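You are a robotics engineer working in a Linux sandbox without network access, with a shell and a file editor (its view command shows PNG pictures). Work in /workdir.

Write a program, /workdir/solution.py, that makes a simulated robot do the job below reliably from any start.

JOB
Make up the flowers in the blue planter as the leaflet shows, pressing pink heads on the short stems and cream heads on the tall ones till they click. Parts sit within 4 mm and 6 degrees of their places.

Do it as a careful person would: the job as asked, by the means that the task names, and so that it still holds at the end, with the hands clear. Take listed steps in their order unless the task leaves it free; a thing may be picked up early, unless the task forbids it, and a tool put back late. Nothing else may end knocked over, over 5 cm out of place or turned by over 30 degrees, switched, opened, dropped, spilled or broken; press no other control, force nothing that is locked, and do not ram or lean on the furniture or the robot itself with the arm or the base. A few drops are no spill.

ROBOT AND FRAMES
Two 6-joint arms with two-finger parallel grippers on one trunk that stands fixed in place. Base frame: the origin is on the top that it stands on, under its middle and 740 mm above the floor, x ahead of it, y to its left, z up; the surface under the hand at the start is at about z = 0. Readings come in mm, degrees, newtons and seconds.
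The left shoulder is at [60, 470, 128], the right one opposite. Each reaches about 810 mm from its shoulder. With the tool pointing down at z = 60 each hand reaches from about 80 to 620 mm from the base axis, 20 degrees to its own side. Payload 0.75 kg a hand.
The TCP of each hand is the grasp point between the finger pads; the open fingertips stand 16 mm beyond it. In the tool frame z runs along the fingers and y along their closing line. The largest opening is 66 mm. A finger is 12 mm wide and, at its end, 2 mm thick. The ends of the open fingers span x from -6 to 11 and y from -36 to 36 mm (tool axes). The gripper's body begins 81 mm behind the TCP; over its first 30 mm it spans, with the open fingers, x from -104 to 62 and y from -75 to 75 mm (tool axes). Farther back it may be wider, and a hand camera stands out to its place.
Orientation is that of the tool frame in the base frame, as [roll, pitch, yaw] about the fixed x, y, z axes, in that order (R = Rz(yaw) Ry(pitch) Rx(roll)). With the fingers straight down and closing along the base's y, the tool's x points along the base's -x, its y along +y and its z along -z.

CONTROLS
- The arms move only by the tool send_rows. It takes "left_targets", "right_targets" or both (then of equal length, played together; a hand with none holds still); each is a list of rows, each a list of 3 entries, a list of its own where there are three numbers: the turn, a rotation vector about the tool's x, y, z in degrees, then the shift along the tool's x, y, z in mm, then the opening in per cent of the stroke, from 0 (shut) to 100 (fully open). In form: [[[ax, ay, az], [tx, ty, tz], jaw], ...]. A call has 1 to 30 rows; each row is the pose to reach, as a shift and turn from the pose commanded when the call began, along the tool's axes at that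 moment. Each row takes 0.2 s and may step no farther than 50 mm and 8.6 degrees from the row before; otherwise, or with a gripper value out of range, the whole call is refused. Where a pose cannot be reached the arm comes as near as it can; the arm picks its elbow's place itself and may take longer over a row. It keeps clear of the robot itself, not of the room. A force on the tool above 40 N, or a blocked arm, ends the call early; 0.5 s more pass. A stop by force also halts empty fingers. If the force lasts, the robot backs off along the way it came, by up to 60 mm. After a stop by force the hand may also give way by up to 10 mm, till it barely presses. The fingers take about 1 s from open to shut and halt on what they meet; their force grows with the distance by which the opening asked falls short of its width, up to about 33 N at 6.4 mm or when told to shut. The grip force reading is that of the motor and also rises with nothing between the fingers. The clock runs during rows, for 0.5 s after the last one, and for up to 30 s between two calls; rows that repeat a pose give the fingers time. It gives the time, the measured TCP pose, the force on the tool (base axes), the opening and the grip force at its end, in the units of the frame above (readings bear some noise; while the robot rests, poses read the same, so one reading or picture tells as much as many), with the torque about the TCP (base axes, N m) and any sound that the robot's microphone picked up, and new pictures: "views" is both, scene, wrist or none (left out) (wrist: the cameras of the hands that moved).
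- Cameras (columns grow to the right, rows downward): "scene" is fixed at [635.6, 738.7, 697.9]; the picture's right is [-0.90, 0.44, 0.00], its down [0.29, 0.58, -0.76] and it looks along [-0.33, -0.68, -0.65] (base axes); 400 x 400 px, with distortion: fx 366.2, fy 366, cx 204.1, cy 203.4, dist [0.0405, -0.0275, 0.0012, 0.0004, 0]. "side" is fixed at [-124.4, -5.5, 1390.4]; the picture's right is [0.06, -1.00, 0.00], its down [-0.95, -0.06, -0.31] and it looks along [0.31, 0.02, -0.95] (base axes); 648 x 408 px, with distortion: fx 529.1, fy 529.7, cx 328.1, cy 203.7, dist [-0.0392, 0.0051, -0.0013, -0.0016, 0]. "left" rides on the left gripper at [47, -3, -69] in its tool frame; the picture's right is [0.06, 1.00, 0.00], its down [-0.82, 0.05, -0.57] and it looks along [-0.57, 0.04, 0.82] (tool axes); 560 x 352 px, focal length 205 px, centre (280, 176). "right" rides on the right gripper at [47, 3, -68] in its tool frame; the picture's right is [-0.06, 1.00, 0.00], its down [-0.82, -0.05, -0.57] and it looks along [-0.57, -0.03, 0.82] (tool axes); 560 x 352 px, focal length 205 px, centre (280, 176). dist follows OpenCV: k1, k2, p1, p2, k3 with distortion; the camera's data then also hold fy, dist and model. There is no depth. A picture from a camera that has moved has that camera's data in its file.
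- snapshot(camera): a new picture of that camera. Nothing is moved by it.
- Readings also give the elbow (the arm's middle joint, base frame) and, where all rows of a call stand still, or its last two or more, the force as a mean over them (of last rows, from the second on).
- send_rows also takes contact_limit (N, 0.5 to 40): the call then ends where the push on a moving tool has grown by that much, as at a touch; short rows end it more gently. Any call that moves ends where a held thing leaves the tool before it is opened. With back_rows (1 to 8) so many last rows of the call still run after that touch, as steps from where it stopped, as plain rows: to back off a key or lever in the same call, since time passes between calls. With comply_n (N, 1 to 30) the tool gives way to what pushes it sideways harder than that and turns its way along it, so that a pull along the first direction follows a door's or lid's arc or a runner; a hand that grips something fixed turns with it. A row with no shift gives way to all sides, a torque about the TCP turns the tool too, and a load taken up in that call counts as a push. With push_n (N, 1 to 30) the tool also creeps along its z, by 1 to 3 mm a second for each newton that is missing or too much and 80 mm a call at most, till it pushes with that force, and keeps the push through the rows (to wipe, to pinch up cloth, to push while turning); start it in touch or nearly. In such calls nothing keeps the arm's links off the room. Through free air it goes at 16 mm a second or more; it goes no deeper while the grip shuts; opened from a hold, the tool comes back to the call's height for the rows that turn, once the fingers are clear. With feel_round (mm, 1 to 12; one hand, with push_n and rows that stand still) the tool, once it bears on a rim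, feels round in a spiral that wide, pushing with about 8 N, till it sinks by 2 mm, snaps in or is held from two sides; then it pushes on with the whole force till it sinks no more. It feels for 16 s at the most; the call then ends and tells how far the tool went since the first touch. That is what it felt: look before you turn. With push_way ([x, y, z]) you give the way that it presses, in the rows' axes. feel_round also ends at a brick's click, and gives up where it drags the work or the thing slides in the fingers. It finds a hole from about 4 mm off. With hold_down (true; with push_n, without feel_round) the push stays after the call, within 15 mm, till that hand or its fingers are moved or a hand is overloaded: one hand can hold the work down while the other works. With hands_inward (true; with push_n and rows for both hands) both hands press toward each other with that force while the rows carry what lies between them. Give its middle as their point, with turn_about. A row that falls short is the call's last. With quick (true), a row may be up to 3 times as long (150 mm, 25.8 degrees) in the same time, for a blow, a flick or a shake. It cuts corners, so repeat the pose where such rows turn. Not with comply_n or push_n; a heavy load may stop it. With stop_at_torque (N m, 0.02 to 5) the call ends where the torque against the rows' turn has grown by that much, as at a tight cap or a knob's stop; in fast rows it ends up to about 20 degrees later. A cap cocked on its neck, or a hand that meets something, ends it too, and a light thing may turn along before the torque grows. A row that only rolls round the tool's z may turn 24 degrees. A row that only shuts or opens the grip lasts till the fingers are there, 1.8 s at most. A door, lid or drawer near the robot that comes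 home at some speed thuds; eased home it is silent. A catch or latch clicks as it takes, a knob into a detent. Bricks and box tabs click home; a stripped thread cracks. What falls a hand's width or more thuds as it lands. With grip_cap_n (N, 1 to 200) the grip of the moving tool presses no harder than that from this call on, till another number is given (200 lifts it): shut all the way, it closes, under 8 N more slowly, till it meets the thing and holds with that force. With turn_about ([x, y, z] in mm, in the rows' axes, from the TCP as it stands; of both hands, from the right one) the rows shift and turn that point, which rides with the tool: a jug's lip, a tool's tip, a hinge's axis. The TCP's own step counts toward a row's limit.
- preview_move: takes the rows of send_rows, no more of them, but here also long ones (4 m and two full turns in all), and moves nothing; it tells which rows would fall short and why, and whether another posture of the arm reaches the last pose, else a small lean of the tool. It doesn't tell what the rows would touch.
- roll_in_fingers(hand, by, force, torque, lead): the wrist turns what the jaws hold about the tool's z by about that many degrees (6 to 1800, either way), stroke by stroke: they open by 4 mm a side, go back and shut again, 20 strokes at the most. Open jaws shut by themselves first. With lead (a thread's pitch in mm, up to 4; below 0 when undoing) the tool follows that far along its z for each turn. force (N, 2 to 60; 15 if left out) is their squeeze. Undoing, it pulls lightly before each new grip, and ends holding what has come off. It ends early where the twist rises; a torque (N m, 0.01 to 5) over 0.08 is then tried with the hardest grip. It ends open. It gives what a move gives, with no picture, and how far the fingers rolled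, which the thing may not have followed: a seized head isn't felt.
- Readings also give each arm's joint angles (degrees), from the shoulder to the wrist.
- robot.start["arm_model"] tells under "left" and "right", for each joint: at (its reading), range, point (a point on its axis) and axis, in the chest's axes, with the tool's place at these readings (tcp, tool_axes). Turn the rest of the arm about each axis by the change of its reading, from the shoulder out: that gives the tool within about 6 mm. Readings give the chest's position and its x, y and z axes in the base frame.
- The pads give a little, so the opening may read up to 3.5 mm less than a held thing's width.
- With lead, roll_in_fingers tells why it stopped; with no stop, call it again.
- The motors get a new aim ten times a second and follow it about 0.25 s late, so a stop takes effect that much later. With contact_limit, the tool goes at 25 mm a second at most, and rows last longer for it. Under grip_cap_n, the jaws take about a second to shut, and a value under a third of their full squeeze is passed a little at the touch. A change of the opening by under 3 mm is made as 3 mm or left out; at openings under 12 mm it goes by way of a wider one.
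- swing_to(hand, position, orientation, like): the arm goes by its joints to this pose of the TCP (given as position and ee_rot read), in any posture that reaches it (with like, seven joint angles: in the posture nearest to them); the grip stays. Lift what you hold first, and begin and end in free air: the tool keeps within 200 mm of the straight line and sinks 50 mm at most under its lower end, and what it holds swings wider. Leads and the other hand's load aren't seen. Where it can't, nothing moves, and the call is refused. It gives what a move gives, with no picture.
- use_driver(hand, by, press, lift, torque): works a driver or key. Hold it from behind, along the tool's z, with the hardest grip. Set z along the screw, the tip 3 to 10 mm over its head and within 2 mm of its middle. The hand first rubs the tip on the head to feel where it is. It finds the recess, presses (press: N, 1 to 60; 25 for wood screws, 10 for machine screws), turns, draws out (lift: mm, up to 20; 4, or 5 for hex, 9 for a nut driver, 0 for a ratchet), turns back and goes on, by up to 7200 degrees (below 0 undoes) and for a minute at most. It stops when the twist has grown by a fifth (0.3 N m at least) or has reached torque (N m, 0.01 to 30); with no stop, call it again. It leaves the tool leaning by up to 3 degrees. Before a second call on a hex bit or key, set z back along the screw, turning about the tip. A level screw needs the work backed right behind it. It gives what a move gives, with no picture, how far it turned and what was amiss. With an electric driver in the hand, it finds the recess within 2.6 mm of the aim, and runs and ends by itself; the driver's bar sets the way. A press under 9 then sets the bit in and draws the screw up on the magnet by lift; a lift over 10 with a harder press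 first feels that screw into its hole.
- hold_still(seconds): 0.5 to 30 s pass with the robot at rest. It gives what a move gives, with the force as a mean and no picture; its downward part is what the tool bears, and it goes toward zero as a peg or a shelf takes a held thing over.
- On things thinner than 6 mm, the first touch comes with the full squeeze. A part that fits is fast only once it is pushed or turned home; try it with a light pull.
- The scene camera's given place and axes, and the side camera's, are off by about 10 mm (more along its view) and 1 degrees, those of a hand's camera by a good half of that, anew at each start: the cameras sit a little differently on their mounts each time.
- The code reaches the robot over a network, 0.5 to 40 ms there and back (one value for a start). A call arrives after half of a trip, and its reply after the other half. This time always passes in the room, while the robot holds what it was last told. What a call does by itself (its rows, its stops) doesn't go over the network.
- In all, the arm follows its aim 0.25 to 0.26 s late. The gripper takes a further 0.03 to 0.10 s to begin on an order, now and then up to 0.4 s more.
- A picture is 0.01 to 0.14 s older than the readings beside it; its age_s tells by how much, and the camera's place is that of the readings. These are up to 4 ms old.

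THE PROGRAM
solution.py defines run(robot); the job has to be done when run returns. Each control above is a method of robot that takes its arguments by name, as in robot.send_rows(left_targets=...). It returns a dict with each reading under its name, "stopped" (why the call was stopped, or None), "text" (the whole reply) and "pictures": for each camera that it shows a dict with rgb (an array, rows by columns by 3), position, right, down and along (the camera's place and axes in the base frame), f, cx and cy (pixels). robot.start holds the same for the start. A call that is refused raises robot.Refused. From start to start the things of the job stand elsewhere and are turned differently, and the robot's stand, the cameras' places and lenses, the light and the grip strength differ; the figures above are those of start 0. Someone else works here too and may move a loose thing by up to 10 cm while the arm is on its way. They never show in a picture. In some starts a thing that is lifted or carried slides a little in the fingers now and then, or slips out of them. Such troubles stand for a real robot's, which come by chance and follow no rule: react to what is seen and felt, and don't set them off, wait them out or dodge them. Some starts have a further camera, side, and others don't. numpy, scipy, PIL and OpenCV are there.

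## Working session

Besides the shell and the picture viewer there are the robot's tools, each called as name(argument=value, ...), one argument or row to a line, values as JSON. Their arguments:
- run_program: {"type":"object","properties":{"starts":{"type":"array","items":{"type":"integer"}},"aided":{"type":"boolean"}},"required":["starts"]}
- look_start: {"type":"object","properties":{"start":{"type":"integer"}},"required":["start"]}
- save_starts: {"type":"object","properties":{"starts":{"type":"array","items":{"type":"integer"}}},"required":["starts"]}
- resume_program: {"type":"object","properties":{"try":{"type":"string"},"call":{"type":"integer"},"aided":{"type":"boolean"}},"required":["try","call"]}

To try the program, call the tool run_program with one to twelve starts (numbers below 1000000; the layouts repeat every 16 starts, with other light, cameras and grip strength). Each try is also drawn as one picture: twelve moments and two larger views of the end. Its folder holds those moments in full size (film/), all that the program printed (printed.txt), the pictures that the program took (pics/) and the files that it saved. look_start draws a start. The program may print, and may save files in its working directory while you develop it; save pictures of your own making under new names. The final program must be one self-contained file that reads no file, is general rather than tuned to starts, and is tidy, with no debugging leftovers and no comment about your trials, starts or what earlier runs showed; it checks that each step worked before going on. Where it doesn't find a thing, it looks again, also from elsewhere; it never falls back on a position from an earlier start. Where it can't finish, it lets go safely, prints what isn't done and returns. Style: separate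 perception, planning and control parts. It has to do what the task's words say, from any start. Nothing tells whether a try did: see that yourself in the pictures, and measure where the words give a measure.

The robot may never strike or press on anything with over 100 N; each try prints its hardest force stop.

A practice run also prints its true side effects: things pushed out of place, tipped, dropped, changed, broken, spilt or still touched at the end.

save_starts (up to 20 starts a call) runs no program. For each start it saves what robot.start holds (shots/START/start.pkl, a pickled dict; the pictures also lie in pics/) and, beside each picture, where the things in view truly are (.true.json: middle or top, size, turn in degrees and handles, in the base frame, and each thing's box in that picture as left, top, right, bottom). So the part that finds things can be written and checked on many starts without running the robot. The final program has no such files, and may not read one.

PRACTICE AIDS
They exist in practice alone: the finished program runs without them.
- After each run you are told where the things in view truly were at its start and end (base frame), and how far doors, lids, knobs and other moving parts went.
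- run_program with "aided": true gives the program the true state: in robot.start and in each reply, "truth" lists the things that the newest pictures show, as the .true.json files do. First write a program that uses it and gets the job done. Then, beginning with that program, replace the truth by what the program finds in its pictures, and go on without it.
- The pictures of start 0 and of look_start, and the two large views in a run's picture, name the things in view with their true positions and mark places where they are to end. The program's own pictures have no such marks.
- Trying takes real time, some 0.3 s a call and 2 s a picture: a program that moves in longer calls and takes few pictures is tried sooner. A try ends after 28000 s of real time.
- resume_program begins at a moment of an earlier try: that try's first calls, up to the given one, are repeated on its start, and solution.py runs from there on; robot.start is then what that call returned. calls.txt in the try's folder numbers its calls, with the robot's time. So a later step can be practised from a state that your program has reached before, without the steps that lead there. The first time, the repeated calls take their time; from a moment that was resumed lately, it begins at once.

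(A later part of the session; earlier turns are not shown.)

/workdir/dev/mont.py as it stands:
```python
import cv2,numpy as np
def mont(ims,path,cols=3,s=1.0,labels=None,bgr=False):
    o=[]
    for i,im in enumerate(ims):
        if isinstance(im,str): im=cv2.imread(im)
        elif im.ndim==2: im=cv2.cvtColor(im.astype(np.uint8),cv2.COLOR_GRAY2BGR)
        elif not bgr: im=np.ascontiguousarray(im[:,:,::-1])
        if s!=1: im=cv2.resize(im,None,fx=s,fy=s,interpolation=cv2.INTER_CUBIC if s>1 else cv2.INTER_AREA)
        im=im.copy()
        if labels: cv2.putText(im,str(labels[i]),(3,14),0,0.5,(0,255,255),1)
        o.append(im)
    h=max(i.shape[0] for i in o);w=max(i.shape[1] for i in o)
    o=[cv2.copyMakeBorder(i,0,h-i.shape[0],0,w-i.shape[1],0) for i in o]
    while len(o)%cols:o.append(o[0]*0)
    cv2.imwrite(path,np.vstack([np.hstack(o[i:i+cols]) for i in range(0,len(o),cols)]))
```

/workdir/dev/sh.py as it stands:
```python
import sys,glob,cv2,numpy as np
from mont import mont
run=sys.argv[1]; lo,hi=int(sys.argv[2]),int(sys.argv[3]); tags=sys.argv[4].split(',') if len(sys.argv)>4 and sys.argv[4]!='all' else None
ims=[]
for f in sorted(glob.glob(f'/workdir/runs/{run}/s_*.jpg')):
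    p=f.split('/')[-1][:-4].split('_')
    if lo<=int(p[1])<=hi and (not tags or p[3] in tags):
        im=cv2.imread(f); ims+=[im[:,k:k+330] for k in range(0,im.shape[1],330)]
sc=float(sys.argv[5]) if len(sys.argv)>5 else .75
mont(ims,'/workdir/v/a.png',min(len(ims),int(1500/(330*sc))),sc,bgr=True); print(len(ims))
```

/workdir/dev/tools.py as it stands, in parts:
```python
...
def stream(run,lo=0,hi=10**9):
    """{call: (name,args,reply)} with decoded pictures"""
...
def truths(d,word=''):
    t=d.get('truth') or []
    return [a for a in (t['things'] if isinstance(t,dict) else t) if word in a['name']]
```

```bash
cd /workdir/dev; python - <<'E'
from tools import *
S=stream('030_start20',80,230)
for c,(n,k,r) in S.items():
    if n=='snapshot' and c not in (94,100,123): continue
    print(c,n[:5],r.get('left_width'),r.get('left_position'),r.get('left_ee_rot'),r.get('left_force'),[(a['centre'],a['yaw'],a.get('tilt')) for a in truths(r,'block')+truths(r,'planter')])
E
```

```text
81 send_ 66.0 [504.3, 261.0, 129.1] [-179.4, -1.6, -103.3] [-4.9, 2.8, -0.3] [([505.0, 256.0, 25.0], -99.0, 0), ([285.0, 270.0, 22.0], -90.0, 0)]
82 send_ 66.0 [505.3, 258.6, 89.0] [-180.0, -1.3, -103.3] [0.9, -0.8, 2.5] [([505.0, 256.0, 25.0], -99.0, 0), ([285.0, 270.0, 22.0], -90.0, 0)]
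84 send_ 66.0 [505.7, 258.9, 66.3] [179.2, -1.7, -103.3] [0.9, -0.2, 2.7] [([505.0, 256.0, 25.0], -99.0, 0), ([285.0, 270.0, 22.0], -90.0, 0)]
86 send_ 66.0 [504.4, 259.9, 62.2] [179.1, -1.7, -103.3] [0.9, -1.1, 0.7] [([505.0, 256.0, 25.0], -99.0, 0), ([285.0, 270.0, 22.0], -90.0, 0)]
87 send_ 66.0 [504.6, 259.6, 59.0] [179.1, -1.7, -103.3] [0.4, -0.5, 2.0] [([505.0, 256.0, 25.0], -99.0, 0), ([285.0, 270.0, 22.0], -90.0, 0)]
88 send_ 66.0 [504.8, 259.7, 56.0] [179.0, -1.6, -103.2] [0.0, 0.9, 2.1] [([505.0, 256.0, 25.0], -99.0, 0), ([285.0, 270.0, 22.0], -90.0, 0)]
89 send_ 58.0 [505.0, 260.1, 55.3] [178.9, -1.5, -103.3] [-1.2, -0.6, 4.3] [([505.0, 256.0, 25.0], -99.0, 0), ([285.0, 270.0, 22.0], -90.0, 0)]
90 send_ 58.0 [502.7, 261.6, 104.8] [177.7, -1.2, -103.4] [-0.1, 0.0, -6.0] [([502.0, 258.0, 74.0], -99.0, 1), ([285.0, 270.0, 22.0], -90.0, 0)]
91 send_ 58.0 [284.9, 273.0, 134.9] [178.4, -0.9, -94.3] [4.6, -3.7, -3.9] [([286.0, 269.0, 104.0], -90.0, 0), ([285.0, 270.0, 22.0], -90.0, 0)]
92 send_ 58.0 [283.8, 273.4, 134.8] [178.5, -1.0, -94.3] [3.0, -2.8, -4.1] [([285.0, 270.0, 104.0], -90.0, 0), ([285.0, 270.0, 22.0], -90.0, 0)]
93 send_ 58.0 [283.6, 273.5, 134.9] [178.5, -1.0, -94.4] [2.5, -1.5, -4.5] [([285.0, 270.0, 104.0], -90.0, 0), ([285.0, 270.0, 22.0], -90.0, 0)]
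94 snaps None None None None [([285.0, 270.0, 104.0], -90.0, 0), ([285.0, 270.0, 22.0], -90.0, 0)]
95 send_ 58.0 [284.6, 274.9, 123.6] [176.2, -1.5, -95.1] [0.9, -1.2, -1.7] [([284.0, 271.0, 93.0], -90.0, 2), ([285.0, 270.0, 22.0], -90.0, 0)]
96 send_ 58.0 [285.9, 276.3, 110.8] [176.1, -1.1, -95.1] [0.4, 0.8, -1.4] [([285.0, 273.0, 80.0], -91.0, 2), ([285.0, 270.0, 22.0], -90.0, 0)]
97 send_ 58.0 [285.1, 276.7, 109.2] [175.9, -0.9, -95.1] [0.2, -0.2, -2.1] [([284.0, 273.0, 78.0], -91.0, 3), ([285.0, 270.0, 22.0], -90.0, 0)]
99 send_ 58.0 [284.7, 277.0, 108.2] [175.8, -0.8, -95.1] [0.0, 0.9, -1.9] [([284.0, 274.0, 77.0], -91.0, 3), ([285.0, 270.0, 22.0], -90.0, 0)]
100 snaps None None None None [([284.0, 274.0, 77.0], -91.0, 3), ([285.0, 270.0, 22.0], -90.0, 0)]
101 send_ 58.0 [284.7, 275.3, 104.9] [176.8, -0.5, -94.6] [4.3, -3.0, -3.3] [([285.0, 272.0, 74.0], -90.0, 2), ([285.0, 270.0, 22.0], -90.0, 0)]
102 send_ 58.0 [283.9, 275.9, 103.3] [176.9, -0.4, -94.7] [2.6, -2.2, -3.5] [([284.0, 272.0, 72.0], -90.0, 2), ([285.0, 270.0, 22.0], -90.0, 0)]
103 send_ 58.0 [284.4, 275.4, 103.1] [177.1, -0.6, -94.7] [1.2, 0.3, -1.7] [([284.0, 272.0, 72.0], -90.0, 2), ([285.0, 270.0, 22.0], -90.0, 0)]
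104 send_ 58.0 [285.6, 274.7, 103.0] [177.4, -0.8, -94.7] [0.0, -1.2, -2.0] [([285.0, 271.0, 72.0], -90.0, 1), ([285.0, 270.0, 22.0], -90.0, 0)]
105 send_ 58.0 [286.2, 274.0, 102.3] [177.7, -1.0, -94.7] [-0.1, -0.7, -1.5] [([286.0, 270.0, 72.0], -90.0, 1), ([285.0, 270.0, 22.0], -90.0, 0)]
106 send_ 58.0 [285.7, 274.2, 100.0] [177.7, -1.0, -94.6] [-0.7, -0.4, -2.0] [([286.0, 270.0, 69.0], -90.0, 1), ([285.0, 270.0, 22.0], -90.0, 0)]
107 send_ 58.0 [285.2, 274.9, 98.4] [177.7, -0.9, -94.6] [0.7, -0.3, -0.8] [([285.0, 271.0, 68.0], -90.0, 1), ([285.0, 270.0, 22.0], -90.0, 0)]
108 send_ 58.0 [284.5, 275.5, 96.7] [177.7, -0.9, -94.6] [0.6, -0.6, -1.1] [([285.0, 272.0, 66.0], -90.0, 1), ([285.0, 270.0, 22.0], -90.0, 0)]
109 send_ 58.0 [284.6, 275.4, 96.4] [177.7, -1.0, -94.6] [1.0, 0.4, -1.4] [([285.0, 272.0, 66.0], -90.0, 1), ([285.0, 270.0, 22.0], -90.0, 0)]
110 send_ 58.0 [285.0, 275.1, 95.0] [177.8, -1.0, -94.6] [-0.4, -0.7, -0.1] [([285.0, 272.0, 64.0], -90.0, 1), ([285.0, 270.0, 22.0], -90.0, 0)]
111 send_ 58.0 [285.4, 275.1, 94.0] [177.8, -1.0, -94.6] [-0.1, 0.4, 0.2] [([285.0, 272.0, 63.0], -90.0, 1), ([285.0, 270.0, 22.0], -90.0, 0)]
112 send_ 58.0 [285.2, 275.1, 92.9] [177.8, -1.1, -94.5] [-1.0, -1.8, 0.4] [([285.0, 272.0, 62.0], -90.0, 2), ([285.0, 270.0, 22.0], -90.0, 0)]
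113 send_ 58.0 [284.9, 275.2, 91.2] [177.9, -1.1, -94.6] [0.2, -0.7, 1.6] [([285.0, 272.0, 61.0], -90.0, 2), ([285.0, 270.0, 22.0], -90.0, 0)]
114 send_ 58.0 [284.9, 275.1, 90.2] [177.9, -1.1, -94.5] [-0.4, -1.7, 0.4] [([285.0, 272.0, 60.0], -90.0, 3), ([285.0, 270.0, 22.0], -90.0, 0)]
115 send_ 58.0 [285.0, 274.7, 89.1] [177.8, -1.2, -94.5] [-0.5, -1.8, 0.5] [([285.0, 272.0, 58.0], -90.0, 3), ([285.0, 270.0, 22.0], -90.0, 0)]
116 send_ 58.0 [284.9, 273.7, 84.4] [177.9, -1.4, -94.3] [1.6, -4.7, 0.7] [([285.0, 271.0, 54.0], -90.0, 5), ([285.0, 270.0, 22.0], -90.0, 0)]
117 send_ 58.0 [284.8, 272.9, 80.8] [177.8, -1.3, -94.3] [0.3, -4.3, 1.4] [([285.0, 271.0, 50.0], -90.0, 7), ([285.0, 270.0, 22.0], -90.0, 0)]
118 send_ 58.0 [284.8, 272.9, 79.3] [177.9, -1.4, -94.3] [-2.9, -3.2, 18.1] [([285.0, 271.0, 49.0], -90.0, 7), ([285.0, 270.0, 22.0], -90.0, 0)]
119 send_ 58.0 [284.5, 277.4, 126.4] [176.9, -0.3, -94.3] [1.2, 0.2, -6.9] [([285.0, 277.0, 96.0], -90.0, 8), ([283.0, 273.0, 22.0], -90.0, 0)]
120 send_ 58.0 [285.5, 276.7, 128.7] [177.2, -0.4, -94.4] [1.6, -0.6, -5.4] [([286.0, 276.0, 98.0], -90.0, 8), ([283.0, 273.0, 22.0], -90.0, 0)]
121 send_ 58.0 [285.7, 276.4, 130.2] [177.4, -0.6, -94.4] [0.9, -1.5, -5.3] [([286.0, 275.0, 100.0], -90.0, 8), ([283.0, 273.0, 22.0], -90.0, 0)]
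122 send_ 58.0 [285.8, 276.4, 130.7] [177.4, -0.6, -94.4] [1.1, -1.3, -5.5] [([286.0, 275.0, 100.0], -90.0, 8), ([283.0, 273.0, 22.0], -90.0, 0)]
123 snaps None None None None [([286.0, 275.0, 100.0], -90.0, 8), ([283.0, 273.0, 22.0], -90.0, 0)]
124 send_ 58.0 [286.3, 279.7, 117.4] [176.1, -8.6, -94.3] [4.6, -3.0, -2.6] [([285.0, 275.0, 87.0], -91.0, 3), ([283.0, 273.0, 22.0], -90.0, 0)]
125 send_ 58.0 [288.3, 280.3, 111.2] [176.1, -9.4, -93.9] [-0.3, -1.1, -0.9] [([287.0, 275.0, 81.0], -90.0, 3), ([283.0, 273.0, 22.0], -90.0, 0)]
126 send_ 58.0 [287.4, 280.9, 109.8] [175.9, -9.3, -93.8] [-0.3, 1.2, -2.1] [([286.0, 276.0, 79.0], -90.0, 3), ([283.0, 273.0, 22.0], -90.0, 0)]
128 send_ 58.0 [287.0, 281.0, 108.9] [175.8, -9.3, -93.8] [-0.8, 0.5, -2.1] [([286.0, 276.0, 78.0], -90.0, 3), ([283.0, 273.0, 22.0], -90.0, 0)]
130 send_ 58.0 [287.0, 281.2, 107.5] [175.6, -9.2, -93.8] [-0.3, 0.1, -3.8] [([285.0, 276.0, 77.0], -90.0, 4), ([283.0, 273.0, 22.0], -90.0, 0)]
131 send_ 58.0 [287.0, 281.2, 107.4] [175.6, -9.2, -93.7] [-0.8, 0.7, -2.4] [([285.0, 276.0, 77.0], -90.0, 4), ([283.0, 273.0, 22.0], -90.0, 0)]
133 send_ 58.0 [284.0, 280.2, 103.9] [178.4, -8.6, -94.2] [4.7, -3.1, -3.3] [([284.0, 275.0, 74.0], -90.0, 1), ([283.0, 273.0, 22.0], -90.0, 0)]
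134 send_ 58.0 [282.4, 280.6, 102.2] [178.7, -8.5, -94.2] [3.1, -1.1, -2.9] [([283.0, 276.0, 72.0], -90.0, 0), ([283.0, 273.0, 22.0], -90.0, 0)]
135 send_ 58.0 [282.7, 280.0, 102.3] [178.9, -8.6, -94.3] [0.4, 0.7, -2.3] [([283.0, 275.0, 72.0], -90.0, 0), ([283.0, 273.0, 22.0], -90.0, 0)]
136 send_ 58.0 [283.9, 279.5, 102.2] [179.2, -8.8, -94.3] [-1.0, 1.0, -2.4] [([284.0, 274.0, 72.0], -90.0, 0), ([283.0, 273.0, 22.0], -90.0, 0)]
137 send_ 58.0 [284.6, 278.9, 101.8] [179.5, -8.9, -94.3] [1.1, 0.0, -1.4] [([285.0, 274.0, 71.0], -90.0, 0), ([283.0, 273.0, 22.0], -90.0, 0)]
138 send_ 58.0 [283.8, 279.5, 99.4] [179.5, -8.9, -94.3] [0.9, 0.2, -1.1] [([284.0, 275.0, 69.0], -90.0, 0), ([283.0, 273.0, 22.0], -90.0, 0)]
139 send_ 58.0 [283.9, 279.5, 98.5] [179.6, -8.9, -94.3] [-0.3, -0.5, -1.2] [([285.0, 274.0, 68.0], -90.0, 1), ([283.0, 273.0, 22.0], -90.0, 0)]
140 send_ 58.0 [283.7, 279.6, 96.3] [179.6, -8.9, -94.4] [0.6, -0.2, 0.4] [([284.0, 275.0, 66.0], -90.0, 1), ([283.0, 273.0, 22.0], -90.0, 0)]
141 send_ 58.0 [282.8, 279.8, 94.5] [179.7, -8.9, -94.4] [0.7, -1.6, 0.4] [([283.0, 275.0, 64.0], -90.0, 1), ([283.0, 273.0, 22.0], -90.0, 0)]
142 send_ 58.0 [282.9, 279.6, 93.7] [179.6, -8.9, -94.4] [0.3, 0.0, 0.8] [([283.0, 275.0, 63.0], -90.0, 1), ([283.0, 273.0, 22.0], -90.0, 0)]
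143 send_ 58.0 [282.9, 279.3, 92.3] [179.6, -8.9, -94.4] [-0.5, -0.2, 0.6] [([283.0, 275.0, 62.0], -90.0, 2), ([283.0, 273.0, 22.0], -90.0, 0)]
144 send_ 58.0 [282.6, 279.0, 91.0] [179.7, -9.0, -94.3] [0.7, -1.3, 0.4] [([283.0, 275.0, 61.0], -90.0, 2), ([283.0, 273.0, 22.0], -90.0, 0)]
145 send_ 58.0 [282.9, 278.9, 89.4] [179.6, -9.0, -94.3] [0.3, -1.0, 0.7] [([283.0, 275.0, 59.0], -90.0, 3), ([283.0, 273.0, 22.0], -90.0, 0)]
146 send_ 58.0 [282.9, 278.6, 88.5] [179.7, -9.1, -94.3] [0.0, -1.8, 1.4] [([283.0, 275.0, 58.0], -90.0, 3), ([283.0, 273.0, 22.0], -90.0, 0)]
147 send_ 58.0 [283.1, 277.8, 84.7] [179.6, -9.2, -94.4] [-0.2, -2.9, 1.3] [([283.0, 274.0, 54.0], -90.0, 5), ([283.0, 273.0, 22.0], -90.0, 0)]
148 send_ 58.0 [283.0, 276.9, 80.4] [179.8, -9.5, -94.4] [1.8, -6.0, 1.2] [([283.0, 274.0, 50.0], -90.0, 7), ([283.0, 273.0, 22.0], -90.0, 0)]
149 send_ 58.0 [283.2, 276.9, 78.9] [179.9, -9.7, -94.4] [-1.6, -2.2, 12.9] [([283.0, 274.0, 49.0], -90.0, 7), ([283.0, 273.0, 22.0], -90.0, 0)]
150 send_ 58.0 [282.3, 280.6, 120.1] [178.6, -8.6, -94.0] [1.1, 0.3, -6.9] [([282.0, 279.0, 90.0], -90.0, 8), ([282.0, 275.0, 22.0], -90.0, 0)]
151 send_ 58.0 [283.2, 280.4, 122.3] [178.9, -8.7, -94.0] [1.5, -1.1, -5.4] [([284.0, 278.0, 92.0], -90.0, 8), ([282.0, 275.0, 22.0], -90.0, 0)]
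152 send_ 58.0 [283.0, 276.9, 133.7] [179.2, -8.5, -94.4] [0.0, -0.8, -7.6] [([284.0, 275.0, 103.0], -90.0, 8), ([282.0, 275.0, 22.0], -90.0, 0)]
153 send_ 58.0 [284.0, 276.2, 136.5] [179.5, -8.6, -94.4] [1.2, -0.4, -6.6] [([285.0, 274.0, 106.0], -90.0, 8), ([282.0, 275.0, 22.0], -90.0, 0)]
154 send_ 58.0 [284.2, 275.6, 137.5] [179.6, -8.7, -94.4] [1.5, -1.3, -5.6] [([285.0, 273.0, 107.0], -90.0, 8), ([282.0, 275.0, 22.0], -90.0, 0)]
156 send_ 58.0 [284.4, 281.7, 120.2] [177.4, -16.7, -94.1] [1.4, -1.1, -1.7] [([283.0, 276.0, 90.0], -91.0, 3), ([282.0, 275.0, 22.0], -90.0, 0)]
157 send_ 58.0 [285.2, 283.4, 110.9] [177.3, -17.4, -93.7] [-0.4, -0.3, -1.1] [([283.0, 278.0, 80.0], -90.0, 3), ([282.0, 275.0, 22.0], -90.0, 0)]
158 send_ 58.0 [284.7, 284.3, 109.4] [177.1, -17.3, -93.5] [-0.5, -0.3, -2.1] [([283.0, 278.0, 79.0], -90.0, 3), ([282.0, 275.0, 22.0], -90.0, 0)]
160 send_ 58.0 [284.4, 284.4, 108.6] [177.0, -17.3, -93.4] [-0.9, 0.3, -2.9] [([283.0, 279.0, 78.0], -90.0, 3), ([282.0, 275.0, 22.0], -90.0, 0)]
162 send_ 58.0 [284.3, 284.5, 107.8] [176.9, -17.3, -93.3] [-0.4, 1.1, -3.0] [([283.0, 279.0, 77.0], -90.0, 3), ([282.0, 275.0, 22.0], -90.0, 0)]
164 send_ 58.0 [281.7, 282.9, 103.8] [178.6, -16.4, -94.0] [4.7, -1.3, -3.4] [([281.0, 277.0, 73.0], -90.0, 2), ([282.0, 275.0, 22.0], -90.0, 0)]
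165 send_ 58.0 [281.2, 283.0, 102.8] [178.8, -16.4, -94.1] [1.5, -1.5, -2.5] [([280.0, 277.0, 72.0], -90.0, 1), ([282.0, 275.0, 22.0], -90.0, 0)]
166 send_ 58.0 [282.0, 282.7, 102.8] [179.1, -16.5, -94.2] [0.8, -0.4, -2.3] [([281.0, 277.0, 72.0], -90.0, 1), ([282.0, 275.0, 22.0], -90.0, 0)]
167 send_ 58.0 [283.1, 282.0, 102.8] [179.5, -16.6, -94.3] [0.9, 0.0, -0.6] [([283.0, 276.0, 73.0], -90.0, 1), ([282.0, 275.0, 22.0], -90.0, 0)]
168 send_ 58.0 [283.7, 281.3, 101.8] [179.6, -16.6, -94.1] [-0.2, 0.9, -1.1] [([283.0, 275.0, 71.0], -90.0, 1), ([282.0, 275.0, 22.0], -90.0, 0)]
169 send_ 58.0 [282.4, 281.8, 99.0] [179.6, -16.5, -94.1] [-0.3, 0.1, -1.0] [([282.0, 276.0, 69.0], -90.0, 1), ([282.0, 275.0, 22.0], -90.0, 0)]
170 send_ 58.0 [282.8, 281.8, 97.7] [179.6, -16.5, -94.0] [0.3, -0.1, -1.3] [([282.0, 276.0, 67.0], -90.0, 1), ([282.0, 275.0, 22.0], -90.0, 0)]
171 send_ 58.0 [282.4, 282.3, 96.4] [179.6, -16.5, -94.1] [0.2, -0.4, -1.6] [([282.0, 276.0, 66.0], -90.0, 1), ([282.0, 275.0, 22.0], -90.0, 0)]
172 send_ 58.0 [282.4, 281.9, 94.8] [179.7, -16.5, -94.0] [0.6, 0.4, 0.4] [([282.0, 276.0, 65.0], -90.0, 1), ([282.0, 275.0, 22.0], -90.0, 0)]
173 send_ 58.0 [282.2, 281.7, 94.1] [179.7, -16.5, -94.0] [-0.1, 0.8, 0.7] [([282.0, 276.0, 64.0], -90.0, 1), ([282.0, 275.0, 22.0], -90.0, 0)]
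174 send_ 58.0 [282.5, 281.0, 92.4] [179.7, -16.5, -94.0] [0.8, 0.5, 0.6] [([282.0, 276.0, 62.0], -90.0, 1), ([282.0, 275.0, 22.0], -90.0, 0)]
175 send_ 58.0 [282.1, 281.1, 91.0] [179.7, -16.6, -94.2] [0.0, -0.4, 0.1] [([282.0, 276.0, 61.0], -90.0, 2), ([282.0, 275.0, 22.0], -90.0, 0)]
176 send_ 58.0 [281.5, 281.6, 89.9] [179.8, -16.6, -94.3] [0.3, -0.6, 1.1] [([281.0, 276.0, 60.0], -90.0, 2), ([282.0, 275.0, 22.0], -90.0, 0)]
177 send_ 58.0 [281.9, 281.1, 88.5] [179.7, -16.6, -94.2] [0.0, -1.6, 1.3] [([281.0, 276.0, 58.0], -90.0, 3), ([282.0, 275.0, 22.0], -90.0, 0)]
178 send_ 58.0 [281.8, 280.8, 84.9] [179.8, -16.7, -94.2] [0.3, -1.8, 0.5] [([282.0, 277.0, 55.0], -90.0, 5), ([282.0, 275.0, 22.0], -90.0, 0)]
179 send_ 58.0 [282.3, 280.2, 81.4] [179.8, -16.9, -94.1] [-0.1, -3.1, 1.3] [([282.0, 276.0, 51.0], -90.0, 6), ([282.0, 275.0, 22.0], -90.0, 0)]
180 send_ 58.0 [282.3, 279.7, 78.5] [179.8, -17.1, -94.1] [-2.8, -0.1, 12.8] [([282.0, 276.0, 49.0], -90.0, 7), ([282.0, 275.0, 22.0], -90.0, 0)]
181 send_ 58.0 [282.2, 279.7, 78.2] [180.0, -17.5, -94.2] [-5.3, 4.2, 26.5] [([282.0, 276.0, 49.0], -90.0, 7), ([282.0, 275.0, 22.0], -90.0, 0)]
182 send_ 58.0 [279.5, 283.6, 122.2] [178.7, -16.5, -94.0] [1.3, -0.3, -7.6] [([279.0, 280.0, 92.0], -90.0, 8), ([280.0, 277.0, 22.0], -90.0, 0)]
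183 send_ 58.0 [280.6, 282.7, 124.9] [179.0, -16.6, -94.1] [1.2, -0.9, -5.4] [([280.0, 280.0, 95.0], -90.0, 8), ([280.0, 277.0, 22.0], -90.0, 0)]
184 send_ 58.0 [282.9, 280.2, 132.8] [179.7, -16.2, -94.2] [0.8, -0.5, -6.7] [([283.0, 277.0, 103.0], -90.0, 8), ([280.0, 277.0, 22.0], -90.0, 0)]
185 send_ 58.0 [283.9, 279.7, 134.9] [-179.9, -16.4, -94.4] [0.9, -0.7, -5.2] [([284.0, 276.0, 105.0], -90.0, 8), ([280.0, 277.0, 22.0], -90.0, 0)]
186 send_ 58.0 [283.9, 279.7, 135.9] [-179.8, -16.4, -94.4] [2.3, -1.0, -5.8] [([284.0, 276.0, 106.0], -90.0, 8), ([280.0, 277.0, 22.0], -90.0, 0)]
188 send_ 58.0 [285.8, 285.4, 121.0] [178.6, -24.4, -94.0] [0.9, 0.0, -1.1] [([284.0, 279.0, 91.0], -91.0, 2), ([280.0, 277.0, 22.0], -90.0, 0)]
189 send_ 58.0 [285.4, 285.6, 108.8] [177.9, -24.7, -93.4] [-0.3, 0.0, -0.8] [([283.0, 279.0, 79.0], -90.0, 3), ([280.0, 277.0, 22.0], -90.0, 0)]
190 send_ 58.0 [284.5, 286.3, 107.3] [177.6, -24.7, -93.3] [0.0, 0.5, -1.6] [([282.0, 280.0, 77.0], -90.0, 3), ([280.0, 277.0, 22.0], -90.0, 0)]
192 send_ 58.0 [284.3, 286.5, 106.4] [177.5, -24.6, -93.2] [-0.7, 0.3, -2.4] [([282.0, 280.0, 76.0], -90.0, 3), ([280.0, 277.0, 22.0], -90.0, 0)]
194 send_ 58.0 [284.2, 286.5, 106.0] [177.4, -24.6, -93.2] [-0.9, 1.1, -2.6] [([282.0, 280.0, 76.0], -90.0, 3), ([280.0, 277.0, 22.0], -90.0, 0)]
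196 send_ 58.0 [284.0, 286.4, 105.4] [177.3, -24.6, -93.1] [-0.8, -0.1, -4.2] [([282.0, 280.0, 75.0], -90.0, 3), ([280.0, 277.0, 22.0], -90.0, 0)]
197 send_ 58.0 [284.0, 286.4, 105.3] [177.3, -24.6, -93.1] [-1.1, 1.2, -3.6] [([282.0, 280.0, 75.0], -90.0, 3), ([280.0, 277.0, 22.0], -90.0, 0)]
199 send_ 58.0 [281.5, 285.6, 104.7] [179.3, -24.4, -94.1] [4.3, -2.2, -3.3] [([280.0, 279.0, 75.0], -90.0, 1), ([280.0, 277.0, 22.0], -90.0, 0)]
200 send_ 58.0 [281.1, 285.9, 104.2] [179.5, -24.4, -94.4] [2.2, -1.9, -1.8] [([280.0, 279.0, 74.0], -91.0, 1), ([280.0, 277.0, 22.0], -90.0, 0)]
201 send_ 58.0 [281.9, 285.3, 103.3] [179.9, -24.5, -94.4] [0.9, 0.2, -1.3] [([281.0, 279.0, 73.0], -91.0, 1), ([280.0, 277.0, 22.0], -90.0, 0)]
202 send_ 58.0 [281.9, 284.6, 102.7] [-179.8, -24.5, -94.5] [0.5, 0.6, -0.7] [([281.0, 278.0, 73.0], -91.0, 0), ([280.0, 277.0, 22.0], -90.0, 0)]
203 send_ 58.0 [281.5, 284.5, 101.3] [-179.6, -24.6, -94.7] [0.0, 0.5, -0.5] [([281.0, 278.0, 71.0], -91.0, 0), ([280.0, 277.0, 22.0], -90.0, 0)]
204 send_ 58.0 [281.2, 284.5, 99.0] [-179.6, -24.7, -94.7] [0.6, 0.5, -0.7] [([280.0, 278.0, 69.0], -91.0, 0), ([280.0, 277.0, 22.0], -90.0, 0)]
205 send_ 58.0 [281.1, 284.6, 97.5] [-179.5, -24.7, -94.7] [0.2, -0.3, -0.6] [([280.0, 278.0, 67.0], -91.0, 0), ([280.0, 277.0, 22.0], -90.0, 0)]
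206 send_ 58.0 [281.0, 284.8, 95.7] [-179.6, -24.7, -94.7] [1.0, 1.3, -1.3] [([280.0, 278.0, 66.0], -91.0, 0), ([280.0, 277.0, 22.0], -90.0, 0)]
207 send_ 58.0 [281.2, 284.2, 94.3] [-179.6, -24.7, -94.8] [-0.8, 0.3, -0.5] [([280.0, 278.0, 64.0], -91.0, 0), ([280.0, 277.0, 22.0], -90.0, 0)]
208 send_ 58.0 [281.2, 284.6, 93.0] [-179.6, -24.7, -94.8] [0.5, -0.1, -0.4] [([280.0, 278.0, 63.0], -91.0, 0), ([280.0, 277.0, 22.0], -90.0, 0)]
209 send_ 58.0 [281.3, 284.7, 91.0] [-179.7, -24.7, -94.8] [-0.2, -0.8, -1.0] [([280.0, 278.0, 61.0], -91.0, 0), ([280.0, 277.0, 22.0], -90.0, 0)]
210 send_ 58.0 [281.6, 284.6, 89.8] [-179.6, -24.7, -94.7] [0.5, 0.9, -1.1] [([280.0, 278.0, 60.0], -91.0, 0), ([280.0, 277.0, 22.0], -90.0, 0)]
211 send_ 58.0 [281.0, 285.0, 88.7] [-179.6, -24.7, -94.7] [0.9, 0.1, -1.2] [([280.0, 278.0, 59.0], -91.0, 0), ([280.0, 277.0, 22.0], -90.0, 0)]
212 send_ 58.0 [281.3, 284.9, 84.7] [-179.5, -24.8, -94.9] [0.7, -1.0, 0.2] [([280.0, 278.0, 55.0], -91.0, 0), ([280.0, 277.0, 22.0], -90.0, 0)]
213 send_ 58.0 [281.3, 284.9, 79.8] [-179.6, -24.9, -94.8] [0.4, -0.8, -0.9] [([280.0, 278.0, 50.0], -91.0, 1), ([280.0, 277.0, 22.0], -90.0, 0)]
214 send_ 58.0 [281.6, 284.9, 75.6] [-179.6, -24.9, -94.7] [0.4, -0.3, -0.8] [([280.0, 278.0, 46.0], -91.0, 1), ([280.0, 277.0, 22.0], -90.0, 0)]
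215 send_ 58.0 [281.1, 284.9, 71.0] [-179.6, -24.9, -94.6] [0.9, -0.6, -1.4] [([280.0, 278.0, 41.0], -91.0, 1), ([280.0, 277.0, 22.0], -90.0, 0)]
216 send_ 58.0 [281.4, 284.7, 66.1] [-179.5, -24.9, -94.7] [0.9, -0.9, -0.9] [([280.0, 278.0, 36.0], -91.0, 0), ([280.0, 277.0, 22.0], -90.0, 0)]
217 send_ 58.0 [281.6, 284.7, 62.9] [-179.5, -25.1, -94.7] [-1.8, 0.4, 7.4] [([280.0, 278.0, 33.0], -91.0, 0), ([280.0, 277.0, 22.0], -90.0, 0)]
218 send_ 58.0 [281.6, 284.7, 62.6] [-179.4, -25.5, -94.8] [-6.3, 6.8, 22.5] [([280.0, 278.0, 33.0], -91.0, 0), ([280.0, 277.0, 22.0], -90.0, 0)]
219 send_ 64.2 [281.2, 284.7, 61.6] [-179.4, -25.4, -94.8] [-9.5, 6.0, 21.6] [([280.0, 278.0, 33.0], -91.0, 0), ([280.0, 277.0, 22.0], -90.0, 0)]
220 send_ 66.0 [281.2, 305.6, 103.4] [-179.7, -24.9, -94.6] [-0.3, -0.3, -2.7] [([280.0, 278.0, 33.0], -91.0, 0), ([280.0, 277.0, 22.0], -90.0, 0)]
222 send_ 66.0 [283.2, 305.4, 106.6] [-179.2, -25.1, -94.9] [1.4, 0.3, -1.2] [([280.0, 278.0, 33.0], -91.0, 0), ([280.0, 277.0, 22.0], -90.0, 0)]
223 send_ 66.0 [194.9, -103.2, 81.4] [-143.4, 38.9, 122.1] [-2.3, 5.3, 1.4] [([280.0, 278.0, 33.0], -91.0, 0), ([280.0, 277.0, 22.0], -90.0, 0)]
225 send_ 32.0 [195.0, -105.5, 81.6] [-143.6, 39.4, 122.3] [-1.6, 3.6, 0.0] [([280.0, 278.0, 33.0], -91.0, 0), ([280.0, 277.0, 22.0], -90.0, 0)]
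226 send_ 32.0 [185.7, -131.8, 55.7] [-141.7, 36.7, 122.8] [-1.8, 6.3, 0.8] [([280.0, 278.0, 33.0], -91.0, 0), ([280.0, 277.0, 22.0], -90.0, 0)]
228 send_ 32.0 [181.9, -149.7, 40.5] [-141.6, 36.5, 122.6] [-2.4, 5.4, 0.8] [([280.0, 278.0, 33.0], -91.0, 0), ([280.0, 277.0, 22.0], -90.0, 0)]
230 send_ 32.0 [179.8, -152.2, 39.9] [-141.6, 36.5, 122.6] [-2.0, 5.8, 1.0] [([280.0, 278.0, 33.0], -91.0, 0), ([280.0, 277.0, 22.0], -90.0, 0)]
```

```bash
cd /workdir/dev; python sh.py 030_start20 80 135 all .9; cat ../src/e_find.py | sed -n 130,320p
```

```text
17
        way = np.linalg.eigh(np.cov(spots.T, aweights=weight))[1][:, 2]
        point = middle + (point - middle) @ way * way
    return point, way, np.sort((ends - point) @ way)


def name_rod(evidence, point, way, ends):
    """What a green line is: a sprig, a stem or (None) neither."""
    if ends[1] - ends[0] < 40:
        return None, 0
    along = np.arange(-250, 251, 2.0)
    ring = 9 * heading(np.arange(6) * np.pi / 3) @ turn_between(UP, way).T
    line = point + along[:, None] * way
    stalk, leaves = evidence.support('stalk', line), np.median(evidence.support('leaf', line[:, None] + ring), 1)
    sprigs = []
    for sign in (1, -1):
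        for foot in along[np.abs(along - ends[int(sign < 0)]) < 40]:
            height = sign * (along - foot)
            leafy = leaves[(height > 80) & (height < 110)].mean()
            bare = stalk[(height > 0) & (height < BARE_STALK)].mean() - 0.3 * stalk[np.abs(height + 7) < 7].mean()
            sprigs.append((leafy + bare, leafy, upright_frame(point + foot * way, sign * way)))
    _, leafy, frame = max(sprigs, key=lambda entry: entry[0])
    if leafy > 0.3:
        return best_fit('sprig', [frame], evidence.views, 3, 1)
    bottom, top = sorted(point + ends[:, None] * way, key=lambda end: end[2])
    way, length = unit(top - bottom), ends[1] - ends[0]
    between = (LENGTH['short stem'] + LENGTH['tall stem']) / 2
    if way[2] > 0.95 and top[2] > 120:
        kind = 'short stem' if top[2] - 7 < between else 'tall stem'
        return best_fit(kind, [upright_frame(top - LENGTH[kind] * way, way)], evidence.views, 4, 1)
    if length > 100:
        kind = 'short stem' if length < between else 'tall stem'
        frames = [upright_frame((top + bottom - sign * LENGTH[kind] * way) / 2, sign * way) for sign in (1, -1)]
        return best_fit(kind, frames, evidence.views, 4, 1)
    return None, 0


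def name_head(evidence, point, heights):
    """The head that has the point on its axis at one of these heights; None if there is no bowl."""
    axes = np.vstack([UP, -UP, sphere_directions(150)])
    axes, feet = np.vstack([axes] * len(heights)), np.vstack([point - height * axes for height in heights])
    possible = (feet + 25 * axes)[:, 2] > 10
    if not possible.any():
        return None, 0
    axes, feet = axes[possible], feet[possible]
    centres = feet + 25 * axes
    green = (evidence.support('stalk', feet + 37 * axes, 1, lambda eye: (unit(eye - centres) * axes).sum(1) > 0.45)
             + evidence.support('stalk', feet + 5 * axes, 0, lambda eye: (unit(eye - centres) * axes).sum(1) < 0.35))
    rings = np.array([15 * heading(np.arange(8) * np.pi / 4) @ turn_between(UP, axis).T for axis in axes])
    pink, cream = (evidence.support(colour, centres[:, None] + rings).mean(1) for colour in ('pink', 'cream'))
    kind, bowl = ('pink head', pink) if pink.max() > 0.5 * max(cream.max(), 1) else ('cream head', cream)
    score, frames = np.where(bowl > 0, green + bowl, -np.inf), []
    while len(frames) < 4 and score.max() > 0:
        best = score.argmax()
        frames.append(upright_frame(feet[best], axes[best]))
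        score[(axes @ axes[best] > 0.9) & (norm(feet - feet[best]) < 20)] = -np.inf
    return best_fit(kind, frames, evidence.views, 4, 1.5) if frames else (None, 0)


def find_small_parts(evidence, low, high, allowed):
    """Sprigs, stems and heads in a box of space, the clearest first; allowed(points) rules places out."""
    things = []
    for colour, size, heights in (('stalk', 8, (36, 7)), ('pink', 25, (25,))):
        spots = evidence.peaks(colour, low, high, 0.9)
        spots = spots[allowed(spots) & ((colour == 'stalk') | (spots[:, 2] < 90))]
        for _ in range(40):
            support = evidence.support(colour, spots)
            spots, support = spots[support > 0.9], support[support > 0.9]
            if not len(spots):
                break
            spot, thing, agreement = spots[support.argmax()], None, 0
            if colour == 'stalk':
                thing, agreement = name_rod(evidence, *trace_line(evidence, spot))
            if agreement < LEAST_AGREEMENT and spot[2] < 110:
                near = norm(spots - spot) < size
                thing, agreement = name_head(evidence, np.average(spots[near], 0, support[near] ** 4), heights)
            if agreement >= LEAST_AGREEMENT and not any(thing.same_as(other) for other in things):
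                things.append(thing)
                evidence.explain(thing)
            spots = spots[norm(spots - spot) > 1.7 * size]
    return things


def between_pads(kind, frame):
    """A part's frame in the tool's, as shut fingers make it: centred and, unless it is round, squared up."""
    grip = carry(inverse(frame), GRIP_POINT) * UP
    if kind == 'block':
        square = turn_between(frame[:3, 1], EY * np.sign(frame[1, 1]))
    else:
        square = turn_between(frame[:3, 2], frame[:3, 2] * [1, 'head' in kind, 1])
    return pose(carry(frame, grip) * [1, 0, 1], square @ frame[:3, :3]) @ pose(-grip)


# How a held part may have slipped, the likeliest first: how unlikely that is, its swivel between the fingers
# (degrees), and its slides along itself and toward the fingertips (mm).
SLIPS = sorted((abs(angle) / 300 + abs(slide) / 120 + out / 100, angle, slide, out) for angle, slide, out in
               itertools.product((0, -9, 9, -20, 20, -34, 34, -50, 50), (0, -5, 5, -11, 11, -19, 19), (0, 7)))


def find_held(held, hand, view, screens, by_foot):
    """Fits a held part, in its hand's tool frame, to the other hand's picture; None if that doesn't show it well.

    by_foot asks that the part's lower end be seen as well.
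    """
    tool = view.models[hand].tool(view.joints[hand])
    need = by_foot * {'block': 0, 'head': 0.3}.get(family(held.kind), 0.65)
    spread, axes = [3, 3, 3, 1.5, 4, 1], np.eye(3)
    if 'head' in held.kind:
        # A bowl may sit askew in any way, but a picture only tells its turn about the line of sight.
        spread, axes = [3, 3, 3, 1.5, 1.5, 7], turn_between(UP, carry(inverse(tool), view.eye) - held.middle)
    best, best_score = None, 0.45
    for doubt, angle, slide, out in SLIPS:
        frame = (pose(GRIP_POINT + out * UP, axis_turn(1, angle * DEG)) @ pose(-GRIP_POINT)
                 @ held.frame @ pose(slide * UP))
        fit = Fit(RAISED_SHAPES[held.kind], frame, [view], spread, carry(inverse(frame), GRIP_POINT) * UP, axes, tool,
                  screens=screens).run(5)
        score = fit.agreement * (1 - need * (1 - fit.end_seen(0))) * min(len(fit.hits) / 20, 1) - doubt
        if score > best_score:
            best, best_score = fit, score
        if best_score > max(0.65 - 2 * doubt, 0.5):
            break
    return best


def find_base(base, seat, view, screens):
    """Fits the part that another is to go into or onto, near the seat; None if the picture doesn't show it there."""
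    if 'stem' not in base.kind:
        fit = Fit(SHAPES[base.kind], base.frame, [view], [3, 3, 3, 0.4, 0.4, 1], seat, screens=screens,
                  above=base.at(LENGTH[base.kind] - 9)[2]).run(6)
        return fit if fit.agreement > 0.5 else None
    for rise in (0, -4, 4):
        fit = Fit(SHAPES[base.kind], shifted(base.frame, rise * UP), [view], [3, 3, 3, 1, 1, 0.1], seat,
                  above=carry(base.frame, seat)[2] - 40, screens=screens).run(6)
        if fit.agreement > 0.5 and fit.end_seen(seat[2]) > 0.6:
            return fit
    return None


def shows_part(view, part, screens):
    """Whether a picture shows a part where it is believed to be; None if it shows too little of that place."""
    fit = Fit(RAISED_SHAPES[part.kind], part.frame, [view], [2.5, 2.5, 2.5, 1, 1, 1], screens=screens).run(5)
    log('shows', part.kind, round(fit.agreement, 2), len(fit.hits), fit.moved[:3])  # dev
    show('fitted', (view, fit.frame, fit))  # dev
    return None if len(fit.hits) < 8 else bool(fit.agreement > 0.4)


class Gauge:
    """Where a held part's foot has to go, in its arm's own terms.

    Each picture shows both the foot and its seat, so that the errors of the camera's place cancel out;
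    what the pictures tell across their lines of sight is put together.
    """

    def __init__(self, held, base, seat):
        self.part, self.base, self.seat = Thing(held.kind, held.frame), Thing(base.kind, base.frame), seat
        self.foot, self.goal, self.last = held.at(0), carry(base.frame, seat), None
        self.doubt = (3 + 0.025 * norm(self.foot)) ** 2 * np.eye(3)

    @property
    def spread(self):
        """How far the goal may be off sideways."""
        return np.sqrt(np.linalg.eigvalsh(self.doubt[:2, :2])[1])

    def add(self, eye, part, base):
        """Takes in the fits of the part and of its base to one picture."""
        tool = part.carrier
        foot, axes = carry(tool, self.foot), tool[:3, :3]
        if self.last is not None:
            self.doubt += (0.1 + 0.015 * norm(foot - self.last)) ** 2 * np.eye(3)
        across = upright_frame(foot, foot - eye)[:3, :2].T
        news = across @ (foot - (tool @ part.frame)[:3, 3] + carry(base.frame, self.seat) - self.goal)
        noise = axes @ part.doubt_at(np.zeros(3)) @ axes.T + base.doubt_at(self.seat)
        noise = across @ noise @ across.T + np.diag([0.6, 0.15]) ** 2
        if news @ np.linalg.solve(across @ self.doubt @ across.T + noise, news) > 20:
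            log('   surprise', news)  # dev
            self.doubt += 9 * np.eye(3)
        gain = self.doubt @ across.T @ np.linalg.inv(across @ self.doubt @ across.T + noise)
        self.goal, self.doubt, self.last = self.goal + gain @ news, self.doubt - gain @ across @ self.doubt, foot
        self.part.frame, self.base.frame = part.frame, base.frame
        log('   goal', self.goal, 'change', gain @ news, 'sd', self.spread, 'tilt', (tool @ part.frame)[:2, 2] / DEG)  # dev

    def depth(self, tool):
        """How far below its seat the foot is."""
        return self.goal[2] - carry(tool, self.foot)[2]

    def over_seat(self, tool, height):
        """The tool pose that holds the part upright so high over its seat; a block also lines up with its base."""
        axes = (tool @ self.part.frame)[:3, :3]
        change = turn_between(axes[:, 2], UP)
        if self.part.kind == 'block':
            change = axis_turn(2, wrap(bearing(self.base.frame[:3, 0]) - bearing(change @ axes[:, 0]), np.pi)) @ change
        return pose(self.goal + height * UP, change @ tool[:3, :3]) @ pose(-self.foot)
```

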